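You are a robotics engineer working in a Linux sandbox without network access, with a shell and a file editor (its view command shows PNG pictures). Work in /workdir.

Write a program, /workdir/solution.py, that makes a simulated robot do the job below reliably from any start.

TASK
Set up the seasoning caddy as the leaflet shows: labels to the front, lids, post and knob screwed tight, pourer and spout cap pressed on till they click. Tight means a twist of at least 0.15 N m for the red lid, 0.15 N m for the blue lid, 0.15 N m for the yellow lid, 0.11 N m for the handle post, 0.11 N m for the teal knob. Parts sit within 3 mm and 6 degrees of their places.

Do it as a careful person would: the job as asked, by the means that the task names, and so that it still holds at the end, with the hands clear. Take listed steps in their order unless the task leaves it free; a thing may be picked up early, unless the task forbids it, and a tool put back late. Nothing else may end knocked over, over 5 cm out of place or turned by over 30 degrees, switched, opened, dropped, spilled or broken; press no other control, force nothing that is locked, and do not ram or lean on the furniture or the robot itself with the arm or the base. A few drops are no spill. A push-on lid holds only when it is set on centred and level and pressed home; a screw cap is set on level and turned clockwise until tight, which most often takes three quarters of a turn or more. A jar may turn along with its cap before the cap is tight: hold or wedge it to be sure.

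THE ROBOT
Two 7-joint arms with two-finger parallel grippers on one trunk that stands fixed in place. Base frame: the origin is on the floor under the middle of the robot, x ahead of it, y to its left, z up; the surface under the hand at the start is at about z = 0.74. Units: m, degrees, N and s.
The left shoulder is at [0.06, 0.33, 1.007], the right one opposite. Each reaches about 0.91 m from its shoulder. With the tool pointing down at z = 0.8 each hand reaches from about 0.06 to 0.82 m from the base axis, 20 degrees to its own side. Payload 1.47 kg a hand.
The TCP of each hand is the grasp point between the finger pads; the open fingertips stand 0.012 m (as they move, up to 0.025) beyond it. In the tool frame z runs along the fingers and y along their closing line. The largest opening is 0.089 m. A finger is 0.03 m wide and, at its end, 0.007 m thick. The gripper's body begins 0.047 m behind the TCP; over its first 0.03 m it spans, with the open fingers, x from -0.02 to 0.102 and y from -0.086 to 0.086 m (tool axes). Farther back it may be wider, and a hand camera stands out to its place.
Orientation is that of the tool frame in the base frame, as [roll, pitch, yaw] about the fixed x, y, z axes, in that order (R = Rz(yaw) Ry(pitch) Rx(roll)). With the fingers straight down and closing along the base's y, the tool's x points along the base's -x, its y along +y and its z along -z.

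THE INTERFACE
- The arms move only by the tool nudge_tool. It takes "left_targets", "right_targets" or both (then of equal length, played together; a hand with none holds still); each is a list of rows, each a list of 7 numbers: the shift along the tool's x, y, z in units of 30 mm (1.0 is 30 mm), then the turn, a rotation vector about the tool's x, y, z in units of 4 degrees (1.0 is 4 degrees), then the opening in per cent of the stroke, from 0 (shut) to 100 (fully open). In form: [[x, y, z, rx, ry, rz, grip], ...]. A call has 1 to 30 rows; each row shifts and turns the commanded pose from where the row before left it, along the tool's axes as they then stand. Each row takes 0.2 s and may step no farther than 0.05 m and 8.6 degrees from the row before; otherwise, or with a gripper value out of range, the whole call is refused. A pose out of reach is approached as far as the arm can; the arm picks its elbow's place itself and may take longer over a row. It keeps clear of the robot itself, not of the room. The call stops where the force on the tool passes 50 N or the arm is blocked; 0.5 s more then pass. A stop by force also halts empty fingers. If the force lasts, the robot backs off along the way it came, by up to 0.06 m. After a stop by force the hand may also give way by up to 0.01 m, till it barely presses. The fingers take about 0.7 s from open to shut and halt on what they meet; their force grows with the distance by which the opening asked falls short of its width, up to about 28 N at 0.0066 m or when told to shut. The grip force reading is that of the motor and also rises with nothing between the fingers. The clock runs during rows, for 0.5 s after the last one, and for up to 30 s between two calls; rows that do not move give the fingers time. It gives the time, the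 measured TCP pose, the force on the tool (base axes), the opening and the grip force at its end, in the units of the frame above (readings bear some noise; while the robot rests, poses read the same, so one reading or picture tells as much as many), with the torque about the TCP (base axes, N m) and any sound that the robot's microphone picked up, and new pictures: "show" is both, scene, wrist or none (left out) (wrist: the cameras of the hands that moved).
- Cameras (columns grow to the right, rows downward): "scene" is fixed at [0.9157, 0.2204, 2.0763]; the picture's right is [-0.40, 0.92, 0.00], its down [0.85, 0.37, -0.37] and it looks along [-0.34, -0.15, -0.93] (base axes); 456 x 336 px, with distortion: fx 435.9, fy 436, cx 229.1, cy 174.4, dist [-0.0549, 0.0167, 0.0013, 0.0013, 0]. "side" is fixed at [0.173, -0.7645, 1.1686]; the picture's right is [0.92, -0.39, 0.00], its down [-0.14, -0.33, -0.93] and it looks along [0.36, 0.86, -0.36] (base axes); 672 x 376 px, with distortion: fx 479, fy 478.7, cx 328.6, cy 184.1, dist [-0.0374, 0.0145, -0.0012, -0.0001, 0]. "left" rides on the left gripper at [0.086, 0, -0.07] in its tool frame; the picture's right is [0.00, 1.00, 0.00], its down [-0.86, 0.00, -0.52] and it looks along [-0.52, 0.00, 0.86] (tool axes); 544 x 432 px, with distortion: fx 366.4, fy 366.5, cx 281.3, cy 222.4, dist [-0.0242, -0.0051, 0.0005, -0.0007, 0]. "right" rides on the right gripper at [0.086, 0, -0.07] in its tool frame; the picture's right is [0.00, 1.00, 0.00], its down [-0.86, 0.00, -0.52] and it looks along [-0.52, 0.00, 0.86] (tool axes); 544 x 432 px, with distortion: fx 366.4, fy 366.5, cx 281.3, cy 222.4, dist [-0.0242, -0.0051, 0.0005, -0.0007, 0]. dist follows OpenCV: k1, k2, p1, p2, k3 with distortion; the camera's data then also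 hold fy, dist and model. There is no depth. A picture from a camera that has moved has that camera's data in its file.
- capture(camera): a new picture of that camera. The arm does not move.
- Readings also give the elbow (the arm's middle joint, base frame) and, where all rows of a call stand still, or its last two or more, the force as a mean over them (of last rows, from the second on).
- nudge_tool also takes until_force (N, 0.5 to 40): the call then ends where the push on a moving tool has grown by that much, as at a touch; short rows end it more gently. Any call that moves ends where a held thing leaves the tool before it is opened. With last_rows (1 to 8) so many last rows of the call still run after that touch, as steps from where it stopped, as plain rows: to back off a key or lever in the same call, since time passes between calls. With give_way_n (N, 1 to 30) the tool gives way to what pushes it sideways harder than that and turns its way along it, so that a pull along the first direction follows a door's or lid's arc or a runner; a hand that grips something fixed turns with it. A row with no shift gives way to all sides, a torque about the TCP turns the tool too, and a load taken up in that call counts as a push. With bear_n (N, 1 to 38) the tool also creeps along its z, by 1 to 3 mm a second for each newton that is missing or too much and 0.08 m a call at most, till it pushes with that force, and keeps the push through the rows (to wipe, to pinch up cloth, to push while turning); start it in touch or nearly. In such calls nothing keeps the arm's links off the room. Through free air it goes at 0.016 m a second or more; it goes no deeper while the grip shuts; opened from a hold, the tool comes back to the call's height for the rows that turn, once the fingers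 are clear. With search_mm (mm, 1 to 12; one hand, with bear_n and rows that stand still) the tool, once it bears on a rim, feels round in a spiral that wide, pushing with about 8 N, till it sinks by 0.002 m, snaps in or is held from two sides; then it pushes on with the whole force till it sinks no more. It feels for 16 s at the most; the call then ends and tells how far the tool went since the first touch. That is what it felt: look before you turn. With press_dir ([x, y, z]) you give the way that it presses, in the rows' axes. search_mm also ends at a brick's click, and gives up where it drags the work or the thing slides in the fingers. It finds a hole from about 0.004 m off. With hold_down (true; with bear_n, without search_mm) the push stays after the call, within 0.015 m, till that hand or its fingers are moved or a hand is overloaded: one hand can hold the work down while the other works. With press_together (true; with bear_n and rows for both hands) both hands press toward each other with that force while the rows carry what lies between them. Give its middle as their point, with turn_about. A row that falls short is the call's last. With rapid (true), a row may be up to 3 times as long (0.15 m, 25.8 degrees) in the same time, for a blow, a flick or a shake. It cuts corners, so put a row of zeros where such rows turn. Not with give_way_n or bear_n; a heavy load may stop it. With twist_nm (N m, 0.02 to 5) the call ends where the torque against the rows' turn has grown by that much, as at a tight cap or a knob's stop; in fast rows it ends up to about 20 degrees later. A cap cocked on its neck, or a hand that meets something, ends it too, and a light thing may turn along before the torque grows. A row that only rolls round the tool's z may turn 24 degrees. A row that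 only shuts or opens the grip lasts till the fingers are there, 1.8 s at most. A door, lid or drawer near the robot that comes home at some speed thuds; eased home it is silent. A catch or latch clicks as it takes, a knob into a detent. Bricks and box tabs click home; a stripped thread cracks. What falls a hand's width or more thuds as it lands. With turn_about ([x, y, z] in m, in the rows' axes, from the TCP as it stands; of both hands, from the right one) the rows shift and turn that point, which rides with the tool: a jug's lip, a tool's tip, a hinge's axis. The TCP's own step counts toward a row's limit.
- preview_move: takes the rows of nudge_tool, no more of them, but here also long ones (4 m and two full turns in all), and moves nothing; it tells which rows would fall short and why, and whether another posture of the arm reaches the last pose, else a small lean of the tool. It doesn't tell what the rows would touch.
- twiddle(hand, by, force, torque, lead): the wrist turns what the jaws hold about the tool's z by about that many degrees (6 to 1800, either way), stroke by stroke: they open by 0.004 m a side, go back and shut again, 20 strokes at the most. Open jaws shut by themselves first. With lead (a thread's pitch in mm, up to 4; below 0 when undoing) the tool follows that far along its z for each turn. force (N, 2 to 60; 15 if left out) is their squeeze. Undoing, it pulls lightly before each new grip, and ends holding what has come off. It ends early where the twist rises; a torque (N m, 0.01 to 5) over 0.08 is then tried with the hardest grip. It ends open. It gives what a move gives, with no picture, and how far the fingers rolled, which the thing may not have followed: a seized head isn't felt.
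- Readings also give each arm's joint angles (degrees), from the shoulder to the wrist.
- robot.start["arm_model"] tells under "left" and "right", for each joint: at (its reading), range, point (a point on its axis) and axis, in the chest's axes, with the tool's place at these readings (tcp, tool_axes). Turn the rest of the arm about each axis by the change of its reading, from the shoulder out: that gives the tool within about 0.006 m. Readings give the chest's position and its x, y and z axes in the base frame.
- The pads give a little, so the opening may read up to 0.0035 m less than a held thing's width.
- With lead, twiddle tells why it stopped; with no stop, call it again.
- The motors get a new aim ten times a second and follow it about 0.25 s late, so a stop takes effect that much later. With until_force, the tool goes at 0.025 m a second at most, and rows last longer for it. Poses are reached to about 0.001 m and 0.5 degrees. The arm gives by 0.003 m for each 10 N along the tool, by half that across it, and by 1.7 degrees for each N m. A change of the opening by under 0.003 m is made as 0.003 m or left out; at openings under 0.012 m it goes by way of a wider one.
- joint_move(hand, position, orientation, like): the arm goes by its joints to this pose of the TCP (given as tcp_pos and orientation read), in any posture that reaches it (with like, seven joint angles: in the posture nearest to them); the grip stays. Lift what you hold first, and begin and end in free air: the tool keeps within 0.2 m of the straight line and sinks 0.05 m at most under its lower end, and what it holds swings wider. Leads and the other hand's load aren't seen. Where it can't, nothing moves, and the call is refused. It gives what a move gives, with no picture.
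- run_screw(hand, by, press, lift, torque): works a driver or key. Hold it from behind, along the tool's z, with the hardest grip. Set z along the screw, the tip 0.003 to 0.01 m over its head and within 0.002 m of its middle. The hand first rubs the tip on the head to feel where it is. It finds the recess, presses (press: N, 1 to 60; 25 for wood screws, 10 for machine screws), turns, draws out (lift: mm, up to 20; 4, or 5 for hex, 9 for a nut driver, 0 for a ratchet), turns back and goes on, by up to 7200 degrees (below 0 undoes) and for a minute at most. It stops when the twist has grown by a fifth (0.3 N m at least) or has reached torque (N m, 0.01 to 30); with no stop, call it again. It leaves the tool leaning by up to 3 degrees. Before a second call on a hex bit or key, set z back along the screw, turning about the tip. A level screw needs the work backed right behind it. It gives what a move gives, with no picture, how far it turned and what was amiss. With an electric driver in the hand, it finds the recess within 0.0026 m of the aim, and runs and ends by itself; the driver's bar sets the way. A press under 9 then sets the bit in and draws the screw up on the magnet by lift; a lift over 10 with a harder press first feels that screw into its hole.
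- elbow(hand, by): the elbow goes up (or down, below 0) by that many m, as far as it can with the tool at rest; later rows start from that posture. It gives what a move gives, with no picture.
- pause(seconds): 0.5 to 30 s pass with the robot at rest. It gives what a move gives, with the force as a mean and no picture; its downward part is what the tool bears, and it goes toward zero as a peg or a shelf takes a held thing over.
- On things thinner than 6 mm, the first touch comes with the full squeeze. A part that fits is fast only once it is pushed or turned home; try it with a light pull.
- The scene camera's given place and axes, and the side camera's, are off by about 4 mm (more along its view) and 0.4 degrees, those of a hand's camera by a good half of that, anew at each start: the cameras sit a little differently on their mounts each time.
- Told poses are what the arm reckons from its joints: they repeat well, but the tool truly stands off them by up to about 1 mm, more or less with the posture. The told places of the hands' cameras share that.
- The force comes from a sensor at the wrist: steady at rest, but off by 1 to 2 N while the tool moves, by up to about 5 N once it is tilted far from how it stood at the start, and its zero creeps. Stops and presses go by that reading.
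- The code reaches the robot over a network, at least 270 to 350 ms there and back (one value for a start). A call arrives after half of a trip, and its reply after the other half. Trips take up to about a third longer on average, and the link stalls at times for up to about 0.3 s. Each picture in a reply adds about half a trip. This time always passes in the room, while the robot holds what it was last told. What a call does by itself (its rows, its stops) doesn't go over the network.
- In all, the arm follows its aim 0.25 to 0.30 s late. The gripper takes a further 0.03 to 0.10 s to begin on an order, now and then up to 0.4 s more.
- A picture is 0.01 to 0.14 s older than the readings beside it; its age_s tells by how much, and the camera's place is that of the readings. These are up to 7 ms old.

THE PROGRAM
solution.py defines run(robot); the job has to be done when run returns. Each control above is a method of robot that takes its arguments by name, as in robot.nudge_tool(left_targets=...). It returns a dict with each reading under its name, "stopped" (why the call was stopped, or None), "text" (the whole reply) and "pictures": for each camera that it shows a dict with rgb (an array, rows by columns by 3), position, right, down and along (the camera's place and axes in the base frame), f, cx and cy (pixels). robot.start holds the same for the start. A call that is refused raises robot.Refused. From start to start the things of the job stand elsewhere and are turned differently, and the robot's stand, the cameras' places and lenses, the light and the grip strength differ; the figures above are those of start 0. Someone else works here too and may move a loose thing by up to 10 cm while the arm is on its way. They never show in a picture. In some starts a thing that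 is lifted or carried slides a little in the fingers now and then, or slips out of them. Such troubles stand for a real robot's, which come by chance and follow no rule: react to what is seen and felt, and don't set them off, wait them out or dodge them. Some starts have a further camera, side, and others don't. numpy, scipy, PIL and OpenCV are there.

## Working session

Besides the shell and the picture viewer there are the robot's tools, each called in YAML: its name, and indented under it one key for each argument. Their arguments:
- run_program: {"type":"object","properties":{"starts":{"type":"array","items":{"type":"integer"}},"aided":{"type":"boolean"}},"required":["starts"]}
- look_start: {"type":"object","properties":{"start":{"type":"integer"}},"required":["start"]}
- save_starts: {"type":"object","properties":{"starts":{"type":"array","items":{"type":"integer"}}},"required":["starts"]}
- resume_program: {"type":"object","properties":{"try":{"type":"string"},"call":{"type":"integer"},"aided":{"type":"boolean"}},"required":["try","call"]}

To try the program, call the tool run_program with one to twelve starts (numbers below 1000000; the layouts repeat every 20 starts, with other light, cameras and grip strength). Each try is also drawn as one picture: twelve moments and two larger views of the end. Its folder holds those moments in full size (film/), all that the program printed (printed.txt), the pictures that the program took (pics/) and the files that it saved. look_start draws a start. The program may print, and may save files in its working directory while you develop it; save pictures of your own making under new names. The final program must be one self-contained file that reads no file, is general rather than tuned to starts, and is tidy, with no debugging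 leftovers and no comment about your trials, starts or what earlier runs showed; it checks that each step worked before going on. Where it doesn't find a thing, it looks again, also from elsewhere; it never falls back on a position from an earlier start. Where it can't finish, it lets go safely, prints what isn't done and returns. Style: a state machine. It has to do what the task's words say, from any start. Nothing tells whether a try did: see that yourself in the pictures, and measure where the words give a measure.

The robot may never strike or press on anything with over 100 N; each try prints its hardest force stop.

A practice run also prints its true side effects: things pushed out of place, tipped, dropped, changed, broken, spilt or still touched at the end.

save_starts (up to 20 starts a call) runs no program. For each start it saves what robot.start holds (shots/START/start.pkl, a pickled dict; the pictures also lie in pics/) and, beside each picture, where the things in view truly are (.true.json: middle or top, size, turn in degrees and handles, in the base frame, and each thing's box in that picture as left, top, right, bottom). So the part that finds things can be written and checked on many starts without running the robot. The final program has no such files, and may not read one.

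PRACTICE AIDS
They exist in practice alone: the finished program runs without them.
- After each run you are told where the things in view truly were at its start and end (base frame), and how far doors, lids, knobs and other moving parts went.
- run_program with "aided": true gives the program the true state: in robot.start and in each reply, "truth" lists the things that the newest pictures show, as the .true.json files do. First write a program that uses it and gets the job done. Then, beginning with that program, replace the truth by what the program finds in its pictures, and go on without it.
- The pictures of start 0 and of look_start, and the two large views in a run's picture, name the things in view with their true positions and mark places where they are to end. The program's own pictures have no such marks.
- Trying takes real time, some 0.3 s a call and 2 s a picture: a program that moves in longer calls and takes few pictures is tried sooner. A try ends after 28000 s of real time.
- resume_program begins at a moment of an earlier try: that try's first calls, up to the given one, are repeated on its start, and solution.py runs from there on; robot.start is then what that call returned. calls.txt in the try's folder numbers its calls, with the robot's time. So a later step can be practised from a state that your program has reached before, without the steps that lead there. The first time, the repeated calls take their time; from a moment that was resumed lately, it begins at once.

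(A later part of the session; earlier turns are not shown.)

```bash
cd /workdir; ls; wc -l dev/p*.py; cat build.sh
```

```text
__pycache__
build.sh
data
dev
pics
runs
shots
solution.py
start0
tab.py
   159 dev/p1_kin.py
   177 dev/p2_shapes.py
   108 dev/p3_kinds.py
   321 dev/p4_vision.py
   381 dev/p5_scene.py
   307 dev/p6_plan.py
   248 dev/p7_body.py
    26 dev/p8_steps.py
   526 dev/p9_job.py
  2253 total
#!/bin/bash
# build.sh            -> final program ; build.sh dev [STOPKIND] [snapfile] -> with the debugging hook
cd /workdir; cat dev/p[0-9]_*.py > solution.py
if [ "$1" = dev ]; then python3 - "$2" "$3" >> solution.py <<'P'
import sys,pickle,base64,zlib,os
stop,snap=sys.argv[1:3]
print('\nSTOP=%r'%(stop if stop!='-' else ''))
print('DROPP=%r'%os.environ.get('DROP','0'))
if snap:
    d=os.path.dirname(snap);n=d.split('start')[-1]
    import glob
    st=pickle.load(open(sorted(glob.glob('/workdir/runs/*_start%s/start.pkl'%n))[-1],'rb'))
    print('SNAP=%r'%base64.b64encode(zlib.compress(pickle.dumps((pickle.load(open(snap,'rb')),st)))).decode())
else: print('SNAP=None')
P
cat dev/hook.py >> solution.py; fi
python3 -m py_compile solution.py && wc -l solution.py
```

```bash
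cd /workdir; cat dev/p1_kin.py dev/p3_kinds.py
```

```text
"""Sets up the seasoning caddy as its leaflet shows."""
import collections
import contextlib
import functools
import itertools
import math

import cv2
import numpy as np
from scipy import ndimage
from scipy.spatial.transform import Rotation

UP = np.array([0.0, 0.0, 1.0])
HANDS = ("left", "right")


def unit(v):
    v = np.asarray(v, float)
    return v / np.maximum(np.linalg.norm(v, axis=-1, keepdims=True), 1e-12)


def dot(a, b):
    return np.sum(a * b, axis=-1)


def wrap(degrees, period=360.0):
    return (degrees + period / 2) % period - period / 2


def heading(degrees):
    a = np.radians(degrees)
    return np.stack([np.cos(a), np.sin(a), 0 * a], -1)


def turn(axis, degrees):
    """Rotation matrices about unit axes."""
    vec = np.asarray(axis, float) * np.radians(np.asarray(degrees, float))[..., None]
    return Rotation.from_rotvec(vec.reshape(-1, 3)).as_matrix().reshape(vec.shape[:-1] + (3, 3))


def rotvec(R):
    return Rotation.from_matrix(R).as_rotvec()


def angle_about(axis, a, b):
    return np.degrees(np.arctan2(dot(np.cross(a, b), axis), dot(a, b)))


def pointing_down(yaw, pitch=0.0, roll=0.0):
    """Tool axes with the camera toward `yaw`; pitch leans the hand back from the camera, roll sideways."""
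    return turn(UP, yaw) @ turn([0, 1, 0], -np.asarray(pitch)) @ turn([1, 0, 0], 180.0 + np.asarray(roll))


class Arm:
    """Kinematics of one arm, from the model that the robot tells."""

    SQUARE = np.array([0.0, 0.0, 0.0, 90.0, 0.0, 90.0, 0.0])
    # Link, place from the shoulder in the square posture, radius.
    BALLS = np.array([
        (2, 0, -.07, 0, .055), (2, 0, -.07, .11, .055), (2, 0, 0, .13, .055), (3, 0, 0, .21, .05),
        (3, .0525, 0, .293, .052), (4, .0525, .07, .293, .048), (4, .13, .07, .37, .048),
        (4, .13, 0, .37, .048), (4, .21, 0, .37, .046), (5, .27, .03, .37, .035), (5, .33, .07, .37, .03),
        (5, .395, .065, .37, .043), (6, .395, 0, .37, .045), (6, .471, 0, .39, .043), (6, .471, 0, .33, .04)])

    def __init__(self, start, hand):
        model = start["arm_model"][hand]
        chest, origin = np.array(start["chest axes"]).T, np.array(start["chest position"])
        self.limits = np.array(model["range"], float)
        self.at = np.array(model["at"], float)
        self.points = np.array(model["point"]) @ chest.T + origin
        self.axes = unit(np.array(model["axis"]) @ chest.T)
        self.tcp = chest @ model["tcp"] + origin
        self.tool = Rotation.from_matrix(chest @ np.array(model["tool_axes"]).T).as_matrix()
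        self.tcp, self.tool, self.points, self.axes = (a[0] for a in self.forward(self.SQUARE[None]))
        self.at = self.SQUARE
        self.shoulder = self.points[0]

    def links(self, q):
        """How each link has moved from the reference posture: rotations and shifts."""
        steps = turn(self.axes, q - self.at)
        R, t = np.broadcast_to(np.eye(3), (len(q), 3, 3)), np.zeros((len(q), 3))
        Rs, ts = [], []
        for i in range(7):
            t = t + np.einsum("nij,nj->ni", R, self.points[i] - steps[:, i] @ self.points[i])
            R = R @ steps[:, i]
            Rs.append(R)
            ts.append(t)
        return np.stack(Rs, 1), np.stack(ts, 1)

    def forward(self, q):
        R, t = self.links(q)
        return (R[:, 6] @ self.tcp + t[:, 6], R[:, 6] @ self.tool,
                np.einsum("nkij,kj->nki", R, self.points) + t, np.einsum("nkij,kj->nki", R, self.axes))

    def tool_at(self, q):
        p, R = self.forward(q[None])[:2]
        return pose(p[0], R[0])

    def balls(self, q):
        R, t = self.links(q)
        link = self.BALLS[:, 0].astype(int) - 1
        return np.einsum("nkij,kj->nki", R[:, link], self.shoulder + self.BALLS[:, 1:4]) + t[:, link]

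    def postures(self, p, R):
        """The elbow-up joint angles that give a tool pose, and how far each leans from upright."""
        upper, fore = self.points[3] - self.shoulder, self.points[4] - self.points[3]
        flange = self.tcp - self.points[4]
        l1, l2 = np.linalg.norm(upper), np.linalg.norm(fore)
        a = R[:, 2]
        spin = np.radians(np.arange(0.0, 360.0, 3.0))[:, None]
        e = np.tile(np.cos(spin) * R[:, 0] + np.sin(spin) * R[:, 1], (2, 1))
        branch = np.repeat([1.0, -1.0], len(spin))
        d = p + flange[2] * a - flange[0] * e - self.shoulder
        far = np.linalg.norm(d, axis=1)
        d = unit(d)
        at_wrist = np.arccos(np.clip((l2 ** 2 + far ** 2 - l1 ** 2) / (2 * l2 * far), -1, 1))
        at_shoulder = np.arccos(np.clip((l1 ** 2 + far ** 2 - l2 ** 2) / (2 * l1 * far), -1, 1))
        ratio = np.cos(at_wrist + math.atan2(fore[2], fore[0])) / np.hypot(dot(e, d), d @ a)
        theta = (np.arctan2(d @ a, dot(e, d)) + branch * np.arccos(np.clip(ratio, -1, 1)))[:, None]
        forearm = np.cos(theta) * e + np.sin(theta) * a
        side = unit(np.cross(d, forearm))
        above = np.cross(d, side)
        rise = (at_shoulder + math.atan2(upper[0], upper[2]))[:, None]
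        arm = np.cos(rise) * d + np.sin(rise) * above
        wrist = np.cross(e, a)
        lean = angle_about(d, unit(UP - d * d[:, 2:]), above)
        keep = (np.abs(ratio) < 1) & (far < l1 + l2 - 0.004) & (np.abs(lean) < 75)
        signs = np.sign(dot(self.axes, np.array([UP, [0, 1, 0], UP, [0, 1, 0], [1, 0, 0], [0, 1, 0], UP])))
        out = []
        for way in (1.0, -1.0):
            hinge = way * unit(np.cross(UP, arm))
            q = np.stack([angle_about(UP, np.array([0, 1.0, 0]), hinge), angle_about(hinge, UP, arm),
                          angle_about(arm, hinge, side), angle_about(side, arm, forearm) - 90,
                          angle_about(forearm, side, wrist), angle_about(wrist, forearm, e),
                          angle_about(-a, e * np.sign(self.tool[0, 0]), R[:, 0])], 1)
            out.append(wrap(self.SQUARE + q * signs))
        q, lean, keep = np.vstack(out), np.tile(lean, 2), np.tile(keep, 2)
        keep &= self.room(q).min(axis=1) > 2
        return q[keep], lean[keep]

    def room(self, q):
        """Degrees left to each joint's nearer limit."""
        return np.minimum(q - self.limits[:, 0], self.limits[:, 1] - q)

    def follow(self, q, poses):
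        """The joint angles on the way through tool poses, the joints moving as little as they can."""
        q, way = np.array(q, float), []
        for T in poses:
            for _ in range(6):
                at, axes_now, points, axes = (v[0] for v in self.forward(q[None]))
                miss = np.r_[T[:3, 3] - at, 0.3 * rotvec(T[:3, :3] @ axes_now.T)]
                if np.linalg.norm(miss) < 3e-4:
                    break
                J = np.vstack([np.cross(axes, at - points).T, 0.3 * axes.T])
                q = q + np.degrees(J.T @ np.linalg.solve(J @ J.T + 2e-5 * np.eye(6), miss))
            if np.linalg.norm(miss) > 1e-3:
                return None
            way.append(q)
        return np.array(way)


TABLE = 0.74
POCKETS = {"garlic": (-125, "red"), "salt": (-55, "blue"), "pepper": (55, "yellow"), "cruet": (125, "green")}
LIDS = ("red lid", "blue lid", "yellow lid")
# Redness and blueness against the table, and the range of brightness against it, all on a log scale.
COLOURS = {"table": (0.0, 0.0, -0.2, 0.15), "red": (0.85, 0.08, -1.4, -0.2), "blue": (-0.28, 0.48, -1.35, -0.2),
           "yellow": (0.16, -0.75, -1.15, 0.05), "green": (-0.45, -0.25, -1.35, -0.3),
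           "teal": (-0.75, 0.12, -1.3, 0.05), "wood": (0.19, -0.29, -1.1, 0.0), "black": (-0.02, 0.11, -3.0, -0.8),
           "white": (-0.045, 0.11, -0.4, 0.5), "glass": (-0.08, 0.09, -0.4, 0.35), "tan": (0.06, -0.08, -0.75, 0.0),
           "garlic": (0.065, -0.125, -0.7, 0.2), "salt": (-0.04, 0.1, -0.5, 0.45),
           "pepper": (-0.02, 0.04, -1.1, -0.3), "sauce": (0.09, 0.02, -1.2, -0.45)}
# What each shaker's contents look like through its mouth, on the same scales.
CONTENTS = {"garlic": (0.04, -0.06, -0.39), "salt": (-0.06, 0.13, -0.18), "pepper": (-0.04, 0.08, -0.65)}


def shaker(contents):
    return Shape(Prism(0, 4, 21), Prism(4, 65.8, 22.65, 3.5, colour=contents, edges="bst"),
                 Prism(65.8, 76, 17.75, edges="s"), Prism(76, 85.5, 17.75, colour="glass", edges="st"),
                 Prism(85.5, 85.5, 18.7, colour="glass"), Prism(85.2, 85.2, 14.6, edges="t"),
                 Prism(85.6, 85.6, 11, colour=contents))


def lid(colour):
    return Shape(Prism(0, 22.5, 21.9, colour=colour, edges="bst"))


SHAPES = {
    "caddy": Shape(Prism(0, 29.4, (159.8, 54.8), 2, colour="wood", edges="bt"), Prism(30, 44, 4, at=(0, 20)),
                   Prism(30, 57.4, 11, at=(0, -34), edges="t"),
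                   *(mark for x, colour in POCKETS.values() for mark in (
                       Prism(29.2, 29.2, 24, 0, (x, 0), edges="t"), Prism(30, 30, (25, 11), 0, (x, -41), colour, "t"),
                       Prism(30, 30, (22, 6.4), 0, (x, -41), edges="t")))),
    "garlic": shaker("garlic"), "salt": shaker("salt"), "pepper": shaker("pepper"),
    "cruet": Shape(Prism(0, 2.5, 21), Prism(2.5, 77.5, 22.55, 5, colour="sauce", edges="bst"),
                   Prism(81.2, 81.2, 20.5, edges="t"), Prism(77.5, 94, 15, colour="sauce"),
                   Prism(95.9, 110, 12.15, colour="tan", edges="bst"), Prism(110, 112, 8.5, edges="t")),
    "post": Shape(Prism(0, 129.8, 12.45, colour="wood", edges="bst"), Prism(130, 142, 4, edges="s")),
    "spoon": Shape(Prism(0, 87, 4.9, colour="teal", edges="bs"),
                   Prism(-1, 5.7, 13.6, at=(0, 100), colour="teal", edges="t", facing_front=True)),
    "knob": Shape(Prism(0, 17, 13.1, colour="teal", edges="bs"), Prism(17.5, 29.3, 20.4, colour="teal", edges="bs"),
                  Prism(29.3, 33.8, 16.6, colour="teal", edges="t")),
    "pourer": Shape(Prism(0, 16.7, 15.9, colour="green", edges="bst"), Prism(16.7, 38, 4.5, edges="s")),
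    "red lid": lid("red"), "blue lid": lid("blue"), "yellow lid": lid("yellow"),
    "sifter": Shape(Prism(0, 7.5, 14), Prism(0, 0, 14, colour="white", edges="t"),
                    Prism(7.5, 15, 17.5, colour="white", edges="bs"),
                    Prism(15, 17, 16.2, colour="white", edges="t"), Prism(17, 17, 1.6, edges="t")),
    "cap": Shape(Prism(0, 18.8, 8.8, colour="black", edges="bst"), Prism(18.8, 22, 6, colour="black", edges="t")),
}
SIFTER_HOLES = np.vstack([0.0098 * heading(np.arange(0.0, 360.0, 45.0)), [0, 0, 0]]) + 0.017 * UP
# For things with like ends: a radius inside the bore at the foot, one on its rim, and how dark the bore is at least.
BORES = {"cap": (0.002, 0.0063, 0.45), **dict.fromkeys(LIDS, (0.017, 0.0205, 0.7))}
# The leans at which a kind can come to rest on the table; the spoon may also lie with one end on its block.
LEANS = {**dict.fromkeys(SHAPES, (0, 90)), **dict.fromkeys((*LIDS, "cap"), (0, 90, 180)), "caddy": (0,),
         "sifter": (0, 180), "pourer": (0, 90, 119), "knob": (0, 66, 90, 180), "spoon": (0, 90, -90, 108, -108)}
# The turn about its own axis after which a thing's shape is the same again; the others are round.
PERIODS = {"caddy": 360, "spoon": 360, **dict.fromkeys(POCKETS, 90)}


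class Grip:
    """A way to hold a thing, given in mm: its width between the pads, the height at which they meet it, and how
    far the fingertips go past that toward its foot. `turns` tells where round its axis the camera may stand."""

    def __init__(self, width, height, depth, turns=range(0, 360, 30)):
        self.width, self.height, self.depth, self.turns = width / 1000, height / 1000, depth / 1000, turns


GRIPS = {**dict.fromkeys(CONTENTS, Grip(45.9, 54, 13, range(0, 360, 90))),
         **dict.fromkeys(LIDS, Grip(43.7, 14, 9)), "cruet": Grip(45.9, 64, 14, range(0, 360, 90)),
         "sifter": Grip(34.3, 12, 7), "pourer": Grip(31.6, 11, 7), "cap": Grip(17.7, 13, 9),
         "post": Grip(24.5, 110, 20), "knob": Grip(42.2, 23, 19), "spoon": Grip(27.5, 100, 10, (90, 270))}
# For what has fallen on its head, and for a spoon that lies: such a thing goes from one hand to the other.
SPARE_GRIPS = {**dict.fromkeys(LIDS, Grip(43.7, 7, -6)), "sifter": Grip(28, 3, -3), "cap": Grip(17.7, 5, -4),
               "knob": Grip(26.2, 8, -6), "spoon": Grip(9.8, 62, 2.5, (90, 270))}


def resting(kind, lean=0.0):
    """A kind's pose on the table, upright or leaning over by that many degrees."""
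    shape, R = SHAPES[kind], turn([1, 0, 0], lean)
    in_block = 0.005 * (kind == "spoon" and lean == 0)
    return pose([*-(R @ shape.core)[:2], TABLE + in_block - (shape.wire @ R[2]).min()], R)


class Thing:
    def __init__(self, kind, T):
        self.kind, self.shape, self.pose = kind, SHAPES[kind], T
        # What it is mounted on, whether its way of resting is beyond doubt, and the way in which it is gripped.
        self.base, self.inspected, self.grip = None, kind not in ("cap", "spoon"), GRIPS.get(kind)
        # For each side of a bottle: how clearly a label's bars showed on it, and how squarely it was seen.
        self.bars, self.sights = np.zeros(4), np.zeros(4)
        # Its label's hue, and the weighted sum of the tints seen in its mouth, followed by the sum of the weights.
        self.label_hue, self.mouth = np.zeros(2), np.array([0, 0, 0, 1e-9])

    @property
    def middle(self):
        return outward(self.pose, self.shape.middle)

    @property
    def lies(self):
        return 45 < tilt_of(self.pose) < 135

    def flipped(self):
        """Its pose with the two ends of its main body changed over."""
        return self.pose @ pose(2 * self.shape.core, turn([1, 0, 0], 180.0))

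    def overlaps(self, other):
        return self.shape.gap(self.pose, other.shape, other.pose, 0.005) < -0.003 or np.linalg.norm(
            self.middle - other.middle) < 0.015
```

```bash
cd /workdir; cat dev/p6_plan.py
```

```text
HOMES = {"left": pose([0.3, 0.3, 1.08], pointing_down(0)), "right": pose([0.27, -0.45, 1.08], pointing_down(0))}
GRASP_PITCHES = (0, 10, -10, 20, -20, 30, -30, 45, -45, 60, -60, 90, -90, 120, -120)
WIDE, PLAY = 0.0888, 0.009
# Where the hands meet, and the way back along its fingers by which a hand waits for that.
MEETING, WAITING = (0.45, -0.03, 1.03), pose([0, 0, -0.1])

Stance = collections.namedtuple("Stance", "cost tool rise q")
Meeting = collections.namedtuple("Meeting", "cost offer wait grasp")
Transfer = collections.namedtuple("Transfer", "cost hand opening pick goal")


def other_hand(hand):
    return HANDS[1 - HANDS.index(hand)]


def fingertips(opening):
    """How far the fingertips stand beyond the TCP."""
    return gripper(opening).high[2]


def grasps(grip):
    """The tool poses, in a thing's frame, that hold it with a grip, each with a cost, the cheapest first."""
    found, depth = [], abs(grip.depth)
    for pitch, aside in itertools.product(GRASP_PITCHES, (0, 0.011, -0.011)):
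        lean = math.radians(abs(pitch))
        past = max(depth * math.cos(lean) - 0.01 * math.sin(lean), min(depth, 0.0045))
        pad = pose([-aside, 0, past - fingertips(grip.width)])
        cost = 0.7 * bool(pitch) + abs(pitch) / 12 + 200 * abs(aside)
        found.append((cost, pose(grip.height * UP, pointing_down(0, pitch + 180 * (grip.depth < 0))) @ pad))
    return sorted(found, key=lambda grasp: grasp[0])


def level_jawed(tools):
    return [tool for tool in tools if abs(tool[2, 1]) < 0.2]


def between(start, end, step, degrees=8.0):
    """Poses along the straight way from one to another, the last included."""
    shift, twist = end[:3, 3] - start[:3, 3], rotvec(end[:3, :3] @ start[:3, :3].T)
    count = max(1, math.ceil(np.linalg.norm(shift) / step), math.ceil(np.degrees(np.linalg.norm(twist)) / degrees))
    return [twisted(start, np.r_[shift, twist] * (i + 1) / count) for i in range(count)]


class Planner:
    """Finds grasps, postures and ways that keep an arm clear of all that the scene holds."""

    def __init__(self, body, scene):
        self.body, self.arms, self.scene = body, body.arms, scene
        # Hands and tool poses that the robot has failed to reach.
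        self.barred = []

    def arm_gaps(self, hand, q):
        """For each posture, how near the arm's links come to the wall, the relief, the things or the other arm."""
        other, radii = other_hand(hand), Arm.BALLS[:, 4]
        balls = self.arms[hand].balls(q)
        gaps = np.minimum(self.scene.wall - balls[..., 1], self.scene.relief_gap(balls))
        if (balls[..., 2] - radii).min() < TABLE + 0.22:
            gaps = np.min([gaps, balls[..., 2] - TABLE] + [
                thing.shape.distance(inward(thing.pose, balls)) for thing in self.scene.things], axis=0)
        idle = self.arms[other].balls(self.body.homes[other][None])[0]
        apart = (np.linalg.norm(balls[:, :, None] - idle, axis=-1) - radii - 0.03).min(axis=2)
        return (np.minimum(gaps, apart) - radii).min(axis=1)

    def hand_gap(self, hand, tool, opening, others, within):
        shape = gripper(opening)
        points = outward(tool, shape.wire)
        pillar = min(np.linalg.norm((points - arm.shoulder)[:, :2], axis=1).min() - (0.085 if name == hand else 0.13)
                     for name, arm in self.arms.items())
        idle = np.linalg.norm(inward(HOMES[other_hand(hand)], points) - [0.02, 0, -0.1], axis=1).min() - 0.17
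        table = 3 * (points[:, 2].min() - TABLE)
        return self.scene.gap(shape, tool, others, min(within, pillar, idle, table))

    def glides(self, hand, q, corners):
        """The postures in which the arm follows straight ways through these tool poses, or None if it can't."""
        arm = self.arms[hand]
        poses = [T for ends in zip([arm.tool_at(q)] + corners, corners) for T in between(*ends, 0.02)]
        way = arm.follow(q, poses)
        if way is None or arm.room(way).min() < min(4, arm.room(q).min() - 0.5):
            return None
        gaps, bent = self.arm_gaps(hand, np.vstack([q, way])), way[:, 3].min() > min(34, q[3] - 0.5)
        return way if bent and gaps.min() > min(0.008, gaps[0] - 0.002) else None

    def stance(self, hand, tool, opening, others, rises=(0.0,)):
        """The best way for an arm to take this tool pose and to hover over it by one of the rises, or None."""
        arm = self.arms[hand]
        across = -tool[1, 3] * np.sign(arm.shoulder[1])
        flattest = 0.1 if tool[2, 3] > TABLE + 0.25 else -0.4
        if tool[2, 2] > flattest or across > 0.4 or np.linalg.norm(tool[:3, 3] - arm.shoulder) > 0.9:
            return None
        q, lean = arm.postures(tool[:3, 3], tool[:3, :3])
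        gap = self.hand_gap(hand, tool, opening, others, 0.015) if len(q) else 0
        if gap < 0.0025:
            return None
        gaps = self.arm_gaps(hand, q)
        costs = ((lean / 40) ** 2 + np.sum(np.maximum(1 - arm.room(q) / 25, 0) ** 2, axis=1) * 3
                 + np.maximum(1 - gaps / 0.06, 0) ** 2 * 4 + np.maximum(60 - q[:, 3], 0) / 15
                 + np.maximum(q[:, 3] - 173, 0)
                 + np.clip(1 - q[:, 5] / 25, 0, 1.5) * 3 + (np.abs(q[:, [0, 2, 4]]) / 200).sum(axis=1)
                 + (1 - gap / 0.015) ** 2 * 3 + 8 * max(across, 0) + 1e3 * (gaps < 0.01)
                 + 8 * sum(name == hand and np.abs(T - tool).max() < 0.15 for name, T in self.barred))
        best = costs.argmin()
        for number, rise in enumerate(rises if costs[best] < 1e3 else ()):
            way = self.glides(hand, q[best], [raised(tool, rise)])
            if way is not None and all(self.hand_gap(hand, T, opening, others, 0.003) > 0.002
                                       for T in between(tool, raised(tool, rise), 0.03)):
                return Stance(costs[best] + number, tool, rise, way[-1])
        return None

    def stances(self, hand, tools, opening, others, rises=(0.0,)):
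        """Those of the tool poses that an arm can take, the best first."""
        now = self.body.joints(hand)
        found = filter(None, (self.stance(hand, tool, opening, others, rises) for tool in tools))
        return sorted(found, key=lambda stance: stance.cost + np.abs(stance.q - now).max() / 600)

    def is_clear(self, hand, way, opening, load, margin, swung):
        """Whether the hand and its load keep a margin through these postures. Swung ones also count the wall."""
        others = self.scene.without(load and load[0])
        for q in way:
            tool = self.arms[hand].tool_at(q)
            if self.hand_gap(hand, tool, opening, others, margin) < margin:
                return False
            if load and self.scene.gap(load[0].shape, tool @ load[1], others, margin, swung) < margin:
                return False
        return True

    def escapes(self, hand, q, level, opening, load):
        """Straight ways from a posture up to a level: their cost, their corners and the posture at the end."""
        tool = self.arms[hand].tool_at(q)
        rise = max(level - tool[2, 3], 0)
        back = unit(([0.42, 0.3 * self.arms[hand].shoulder[1], 0] - tool[:3, 3]) * [1, 1, 0])
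        found = []
        for cost, upright, away in ((0, 1, 0), (1, 1, 0.12), (2, 0.4, 0.12), (3, 0, 0.12)):
            corners = [raised(tool, upright * rise), pose(tool[:3, 3] + rise * UP + away * back, tool[:3, :3])]
            way = self.glides(hand, q, corners)
            if way is not None and (not away or self.is_clear(hand, way[1:], opening, load, 0.002, False)):
                found.append((cost, corners, way[-1]))
        return found

    def swing(self, hand, start, end, opening, load):
        """The postures at which to halt on a move by the joints, or None if that move isn't clear."""
        way = np.linspace(start, end, 2 + int(np.max(np.abs(end - start) / [2, 2, 2, 2, 4, 4, 8])))
        gaps = self.arm_gaps(hand, way)
        order = np.argsort(np.arange(len(way)) * 0.618 % 1)
        if gaps.min() < min(0.02, gaps[[0, -1]].min() - 0.003) or not self.is_clear(
                hand, way[order], opening, load, 0.02, True):
            return None
        points, halts, first = self.arms[hand].forward(way)[0], [], 0
        for last in range(2, len(way)):
            part = points[first:last + 1]
            if np.linalg.norm(part - np.linspace(part[0], part[-1], len(part)), axis=1).max() > 0.1 or (
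                    part[:, 2].min() < part[[0, -1], 2].min() - 0.025):
                first = last - 1
                halts.append(way[first])
        return halts + [end]

    def route(self, hand, start, end, opening, load=None):
        """A way between two postures: corners to rise through, postures to swing through, corners to sink through.

        A load is the thing held, with its pose in the tool's frame; it is carried low."""
        heights = self.arms[hand].forward(np.array([start, end]))[0][:, 2]
        lowest = min(heights.max() if load else np.inf, TABLE + 0.23)
        for level in lowest + np.array([0, 0.025, 0.05, 0.08, 0.12, 0.17, 0.24, -0.03, -0.06]):
            pairs = itertools.product(*(self.escapes(hand, q, level, opening, load) for q in (start, end)))
            for (_, up, first), (_, down, last) in sorted(pairs, key=lambda pair: pair[0][0] + pair[1][0]):
                halts = self.swing(hand, first, last, opening, load)
                if halts:
                    return up, halts, [down[0], self.arms[hand].tool_at(end)]
        return None

    def way_out(self, hand, opening):
        """The tool pose, a short straight way off, at which a hemmed-in arm has the most room, or None."""
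        q, tool, found = self.body.joints(hand), self.body.tool(hand), []
        least = self.hand_gap(hand, tool, opening, self.scene.without(), 0.005) - 0.002
        for way in unit([way for way in itertools.product((-1, 0, 1), repeat=3) if any(way)]):
            poses = between(tool, pose(tool[:3, 3] + 0.08 * way, tool[:3, :3]), 0.01)
            postures = self.glides(hand, q, poses[-1:])
            gaps = [self.hand_gap(hand, T, opening, self.scene.without(), 0.1) for T in poses]
            if postures is not None and min(gaps) > least:
                found.append((gaps[-1] + min(0.1, self.arm_gaps(hand, postures[-1:])[0]), poses[-1]))
        return max(found, key=lambda entry: entry[0], default=(0, None))[1]

    def lookouts(self, hands, target, eyes):
        """Hands and stances, the best first, whose camera sees a point from one of these places."""
        found = []
        for hand, eye in itertools.product(hands, eyes):
            tools = [aimed(eye, target, yaw) for yaw in range(0, 360, 45)]
            found += [(stance.cost + 4 * (1 + stance.tool[2, 2]) + self.body.is_home(hand), hand, stance)
                      for stance in self.stances(hand, tools, WIDE, self.scene.without())]
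        return [entry[1:] for entry in sorted(found, key=lambda entry: entry[0])]

    def picks(self, hand, thing, grasp, turns):
        """The openings and stances, the best first, in which a hand can take a thing with this grasp."""
        top = outward(thing.pose, thing.shape.wire)[:, 2].max()
        tools = level_jawed(thing.pose @ standing([0, 0, 0], yaw) @ grasp for yaw in turns)
        for play in (2 * PLAY, PLAY) if tools else ():
            opening = thing.grip.width + play
            over = top - outward(tools[0], gripper(opening).wire)[:, 2].min()
            stances = self.stances(hand, tools, opening, self.scene.without(thing), (over + 0.03, over + 0.012))
            if stances:
                return [(opening, stance._replace(cost=stance.cost + 1.5 * (play == PLAY))) for stance in stances]
        return []

    def places(self, hand, thing, hold, goal, sunk):
        """The stances, the best first, that set a held thing at its goal, into which it sinks that far.

        If need be, the spoon goes in leaning a little, or the wrong way round, to be taken anew from there."""
        ways = [[standing([0, 0, 0], yaw) for yaw in ((0,) if thing.kind in PERIODS else thing.grip.turns)]]
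        if thing.kind == "spoon" and sunk:
            ways += [[pose(R=turn([1, 0, 0], 2.5))], [standing([0, 0, 0], yaw) for yaw in range(30, 360, 30)]]
        stances = []
        for turns in ways:
            tools = level_jawed(goal @ turned @ np.linalg.inv(hold) for turned in turns)
            stances = stances or [stance._replace(cost=stance.cost + 3 * (turns is not ways[0])) for stance in
                                  self.stances(hand, tools, thing.grip.width + PLAY, self.scene.without(thing),
                                               (sunk + 0.03, sunk + 0.018, sunk + 0.008))]
        blind = [self.scene.hides(outward(raised(stance.tool, stance.rise), CAMERA_PLACE), goal[:3, 3] + (
            sunk + 0.02) * UP, 0.0, thing) for stance in stances]
        return sorted((stance._replace(cost=stance.cost + 4 * is_blind) for stance, is_blind in zip(stances, blind)),
                      key=lambda stance: stance.cost // 0.5)

    def transfer(self, thing, goal, sunk, coaxial):
        """The best way to take a thing and set it at its goal in one go, or None."""
        best = None
        groups = [[yaw] for yaw in thing.grip.turns] if thing.kind in PERIODS else [thing.grip.turns]
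        for (cost, grasp), hand, turns in itertools.product(grasps(thing.grip)[:1 if coaxial else None], HANDS, groups):
            if best and best.cost < cost + 1:
                break
            for opening, pick in self.picks(hand, thing, grasp, turns)[:1]:
                hold = np.linalg.solve(pick.tool, thing.pose)
                for place in self.places(hand, thing, hold, goal, sunk)[:1]:
                    total = cost + pick.cost + place.cost
                    if (best is None or total < best.cost) and self.route(
                            hand, pick.q, place.q, thing.grip.width, (thing, hold)):
                        best = Transfer(total, hand, opening, pick, goal)
        return best

    def free_spots(self, thing):
        """Places on the table with much room round them, near its middle, the best first."""
        scene, points = self.scene, Scene.VOXELS[::2, ::2, 1].reshape(-1, 3)
        room = np.min([scene.relief_gap(points), points[:, 0] - scene.front, scene.wall - points[:, 1] - 0.05] + [
            other.shape.distance(inward(other.pose, points)) for other in scene.without(thing)], axis=0)
        costs = np.linalg.norm((points[:, :2] - [0.42, 0]) * [1.5, 1], axis=1) - 5 * np.minimum(room, 0.08)
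        costs[room < 0.045] = 1
        spots = []
        while len(spots) < 6 and costs.min() < 0.5:
            spots.append(points[costs.argmin()] * [1, 1, 0])
            costs[np.linalg.norm(points[:, :2] - spots[-1][:2], axis=1) < 0.07] = 1
        return spots

    def rests(self, thing, yaw):
        """Poses on free spots in which a thing may be set down: upright or, if it lies now, lying."""
        kind, spots = thing.kind, self.free_spots(thing)
        upright = [(0, by) for by in ((0, 45, 90, 135) if kind in PERIODS else (0,)) if kind != "spoon"]
        lying = [(90, by) for by in range(0, 360, 45) if (kind == "spoon" or thing.lies) and 90 in LEANS[kind]]
        for ways in (upright, lying):
            for spot, (lean, by) in itertools.product(spots, ways):
                T = standing(spot, yaw + by) @ resting(kind, lean)
                if self.scene.gap(thing.shape, T, self.scene.without(thing), 0.01) == 0.01:
                    yield T

    def relay(self, thing, goal, sunk, coaxial):
        """A way to set a thing down on a free spot from which it can go to its goal in one go, or None."""
        stood = thing.pose
        for there in self.rests(thing, yaw_of(goal)):
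            found = self.transfer(thing, there, 0.0, False)
            thing.pose = there
            onward = found and self.transfer(thing, goal, sunk, coaxial)
            thing.pose = stood
            if onward:
                return found
        return None

    def meeting(self, giver, thing, hold):
        """The best way for the other hand to take a held thing from its top, high over the table, or None."""
        taker, grip, others, found = other_hand(giver), GRIPS[thing.kind], self.scene.without(thing), []
        toward = np.sign(self.arms[giver].shoulder[1])
        for lift, yaw in itertools.product((0, 0.004, 0.008), grip.turns):
            grasp = standing(lift * UP, yaw) @ grasps(grip)[0][1]
            if found and found[0].grasp[2, 3] < grasp[2, 3] - 0.001 or any(gripper(thing.grip.width + play).gap(
                    pose(), gripper(grip.width + play), hold @ grasp, 0.003) < 0.0025 for play in (0, PLAY)):
                continue
            for pitch, roll in itertools.product((90, 70, 45), range(0, 360, 90)):
                take = pose(MEETING, turn([1, 0, 0], 180.0 + toward * pitch) @ turn(UP, roll))
                tool = take @ np.linalg.inv(hold @ grasp)
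                offer = toward * tool[1, 2] < -0.4 and self.stance(giver, tool, thing.grip.width, others)
                wait = offer and self.stance(taker, take @ WAITING, grip.width + PLAY, others)
                if wait and self.glides(taker, wait.q, [take]) is not None and self.glides(
                        giver, offer.q, [tool @ WAITING]) is not None:
                    found.append(Meeting(offer.cost + wait.cost, offer, wait, grasp))
        return min(found, key=lambda meeting: meeting.cost, default=None)

    def exchange(self, thing, hands):
        """A way to take a thing with one of these hands, as it rests, so that it can be handed over, or None."""
        def flatness(option):
            return option[0] / 100 + min((thing.pose @ standing([0, 0, 0], yaw) @ option[1])[2, 2] for yaw in turns)

        turns = thing.grip.turns
        for _, grasp in sorted(grasps(thing.grip), key=flatness):
            picks = [(hand, *pick) for hand in hands for pick in self.picks(hand, thing, grasp, turns)[:1]]
            for hand, opening, pick in sorted(picks, key=lambda option: option[2].cost):
                hold = np.linalg.solve(pick.tool, thing.pose)
                meeting = self.meeting(hand, thing, hold)
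                if meeting and self.route(hand, pick.q, meeting.offer.q, thing.grip.width, (thing, hold)):
                    return Transfer(pick.cost + meeting.cost, hand, opening, pick, None)
        return None
```

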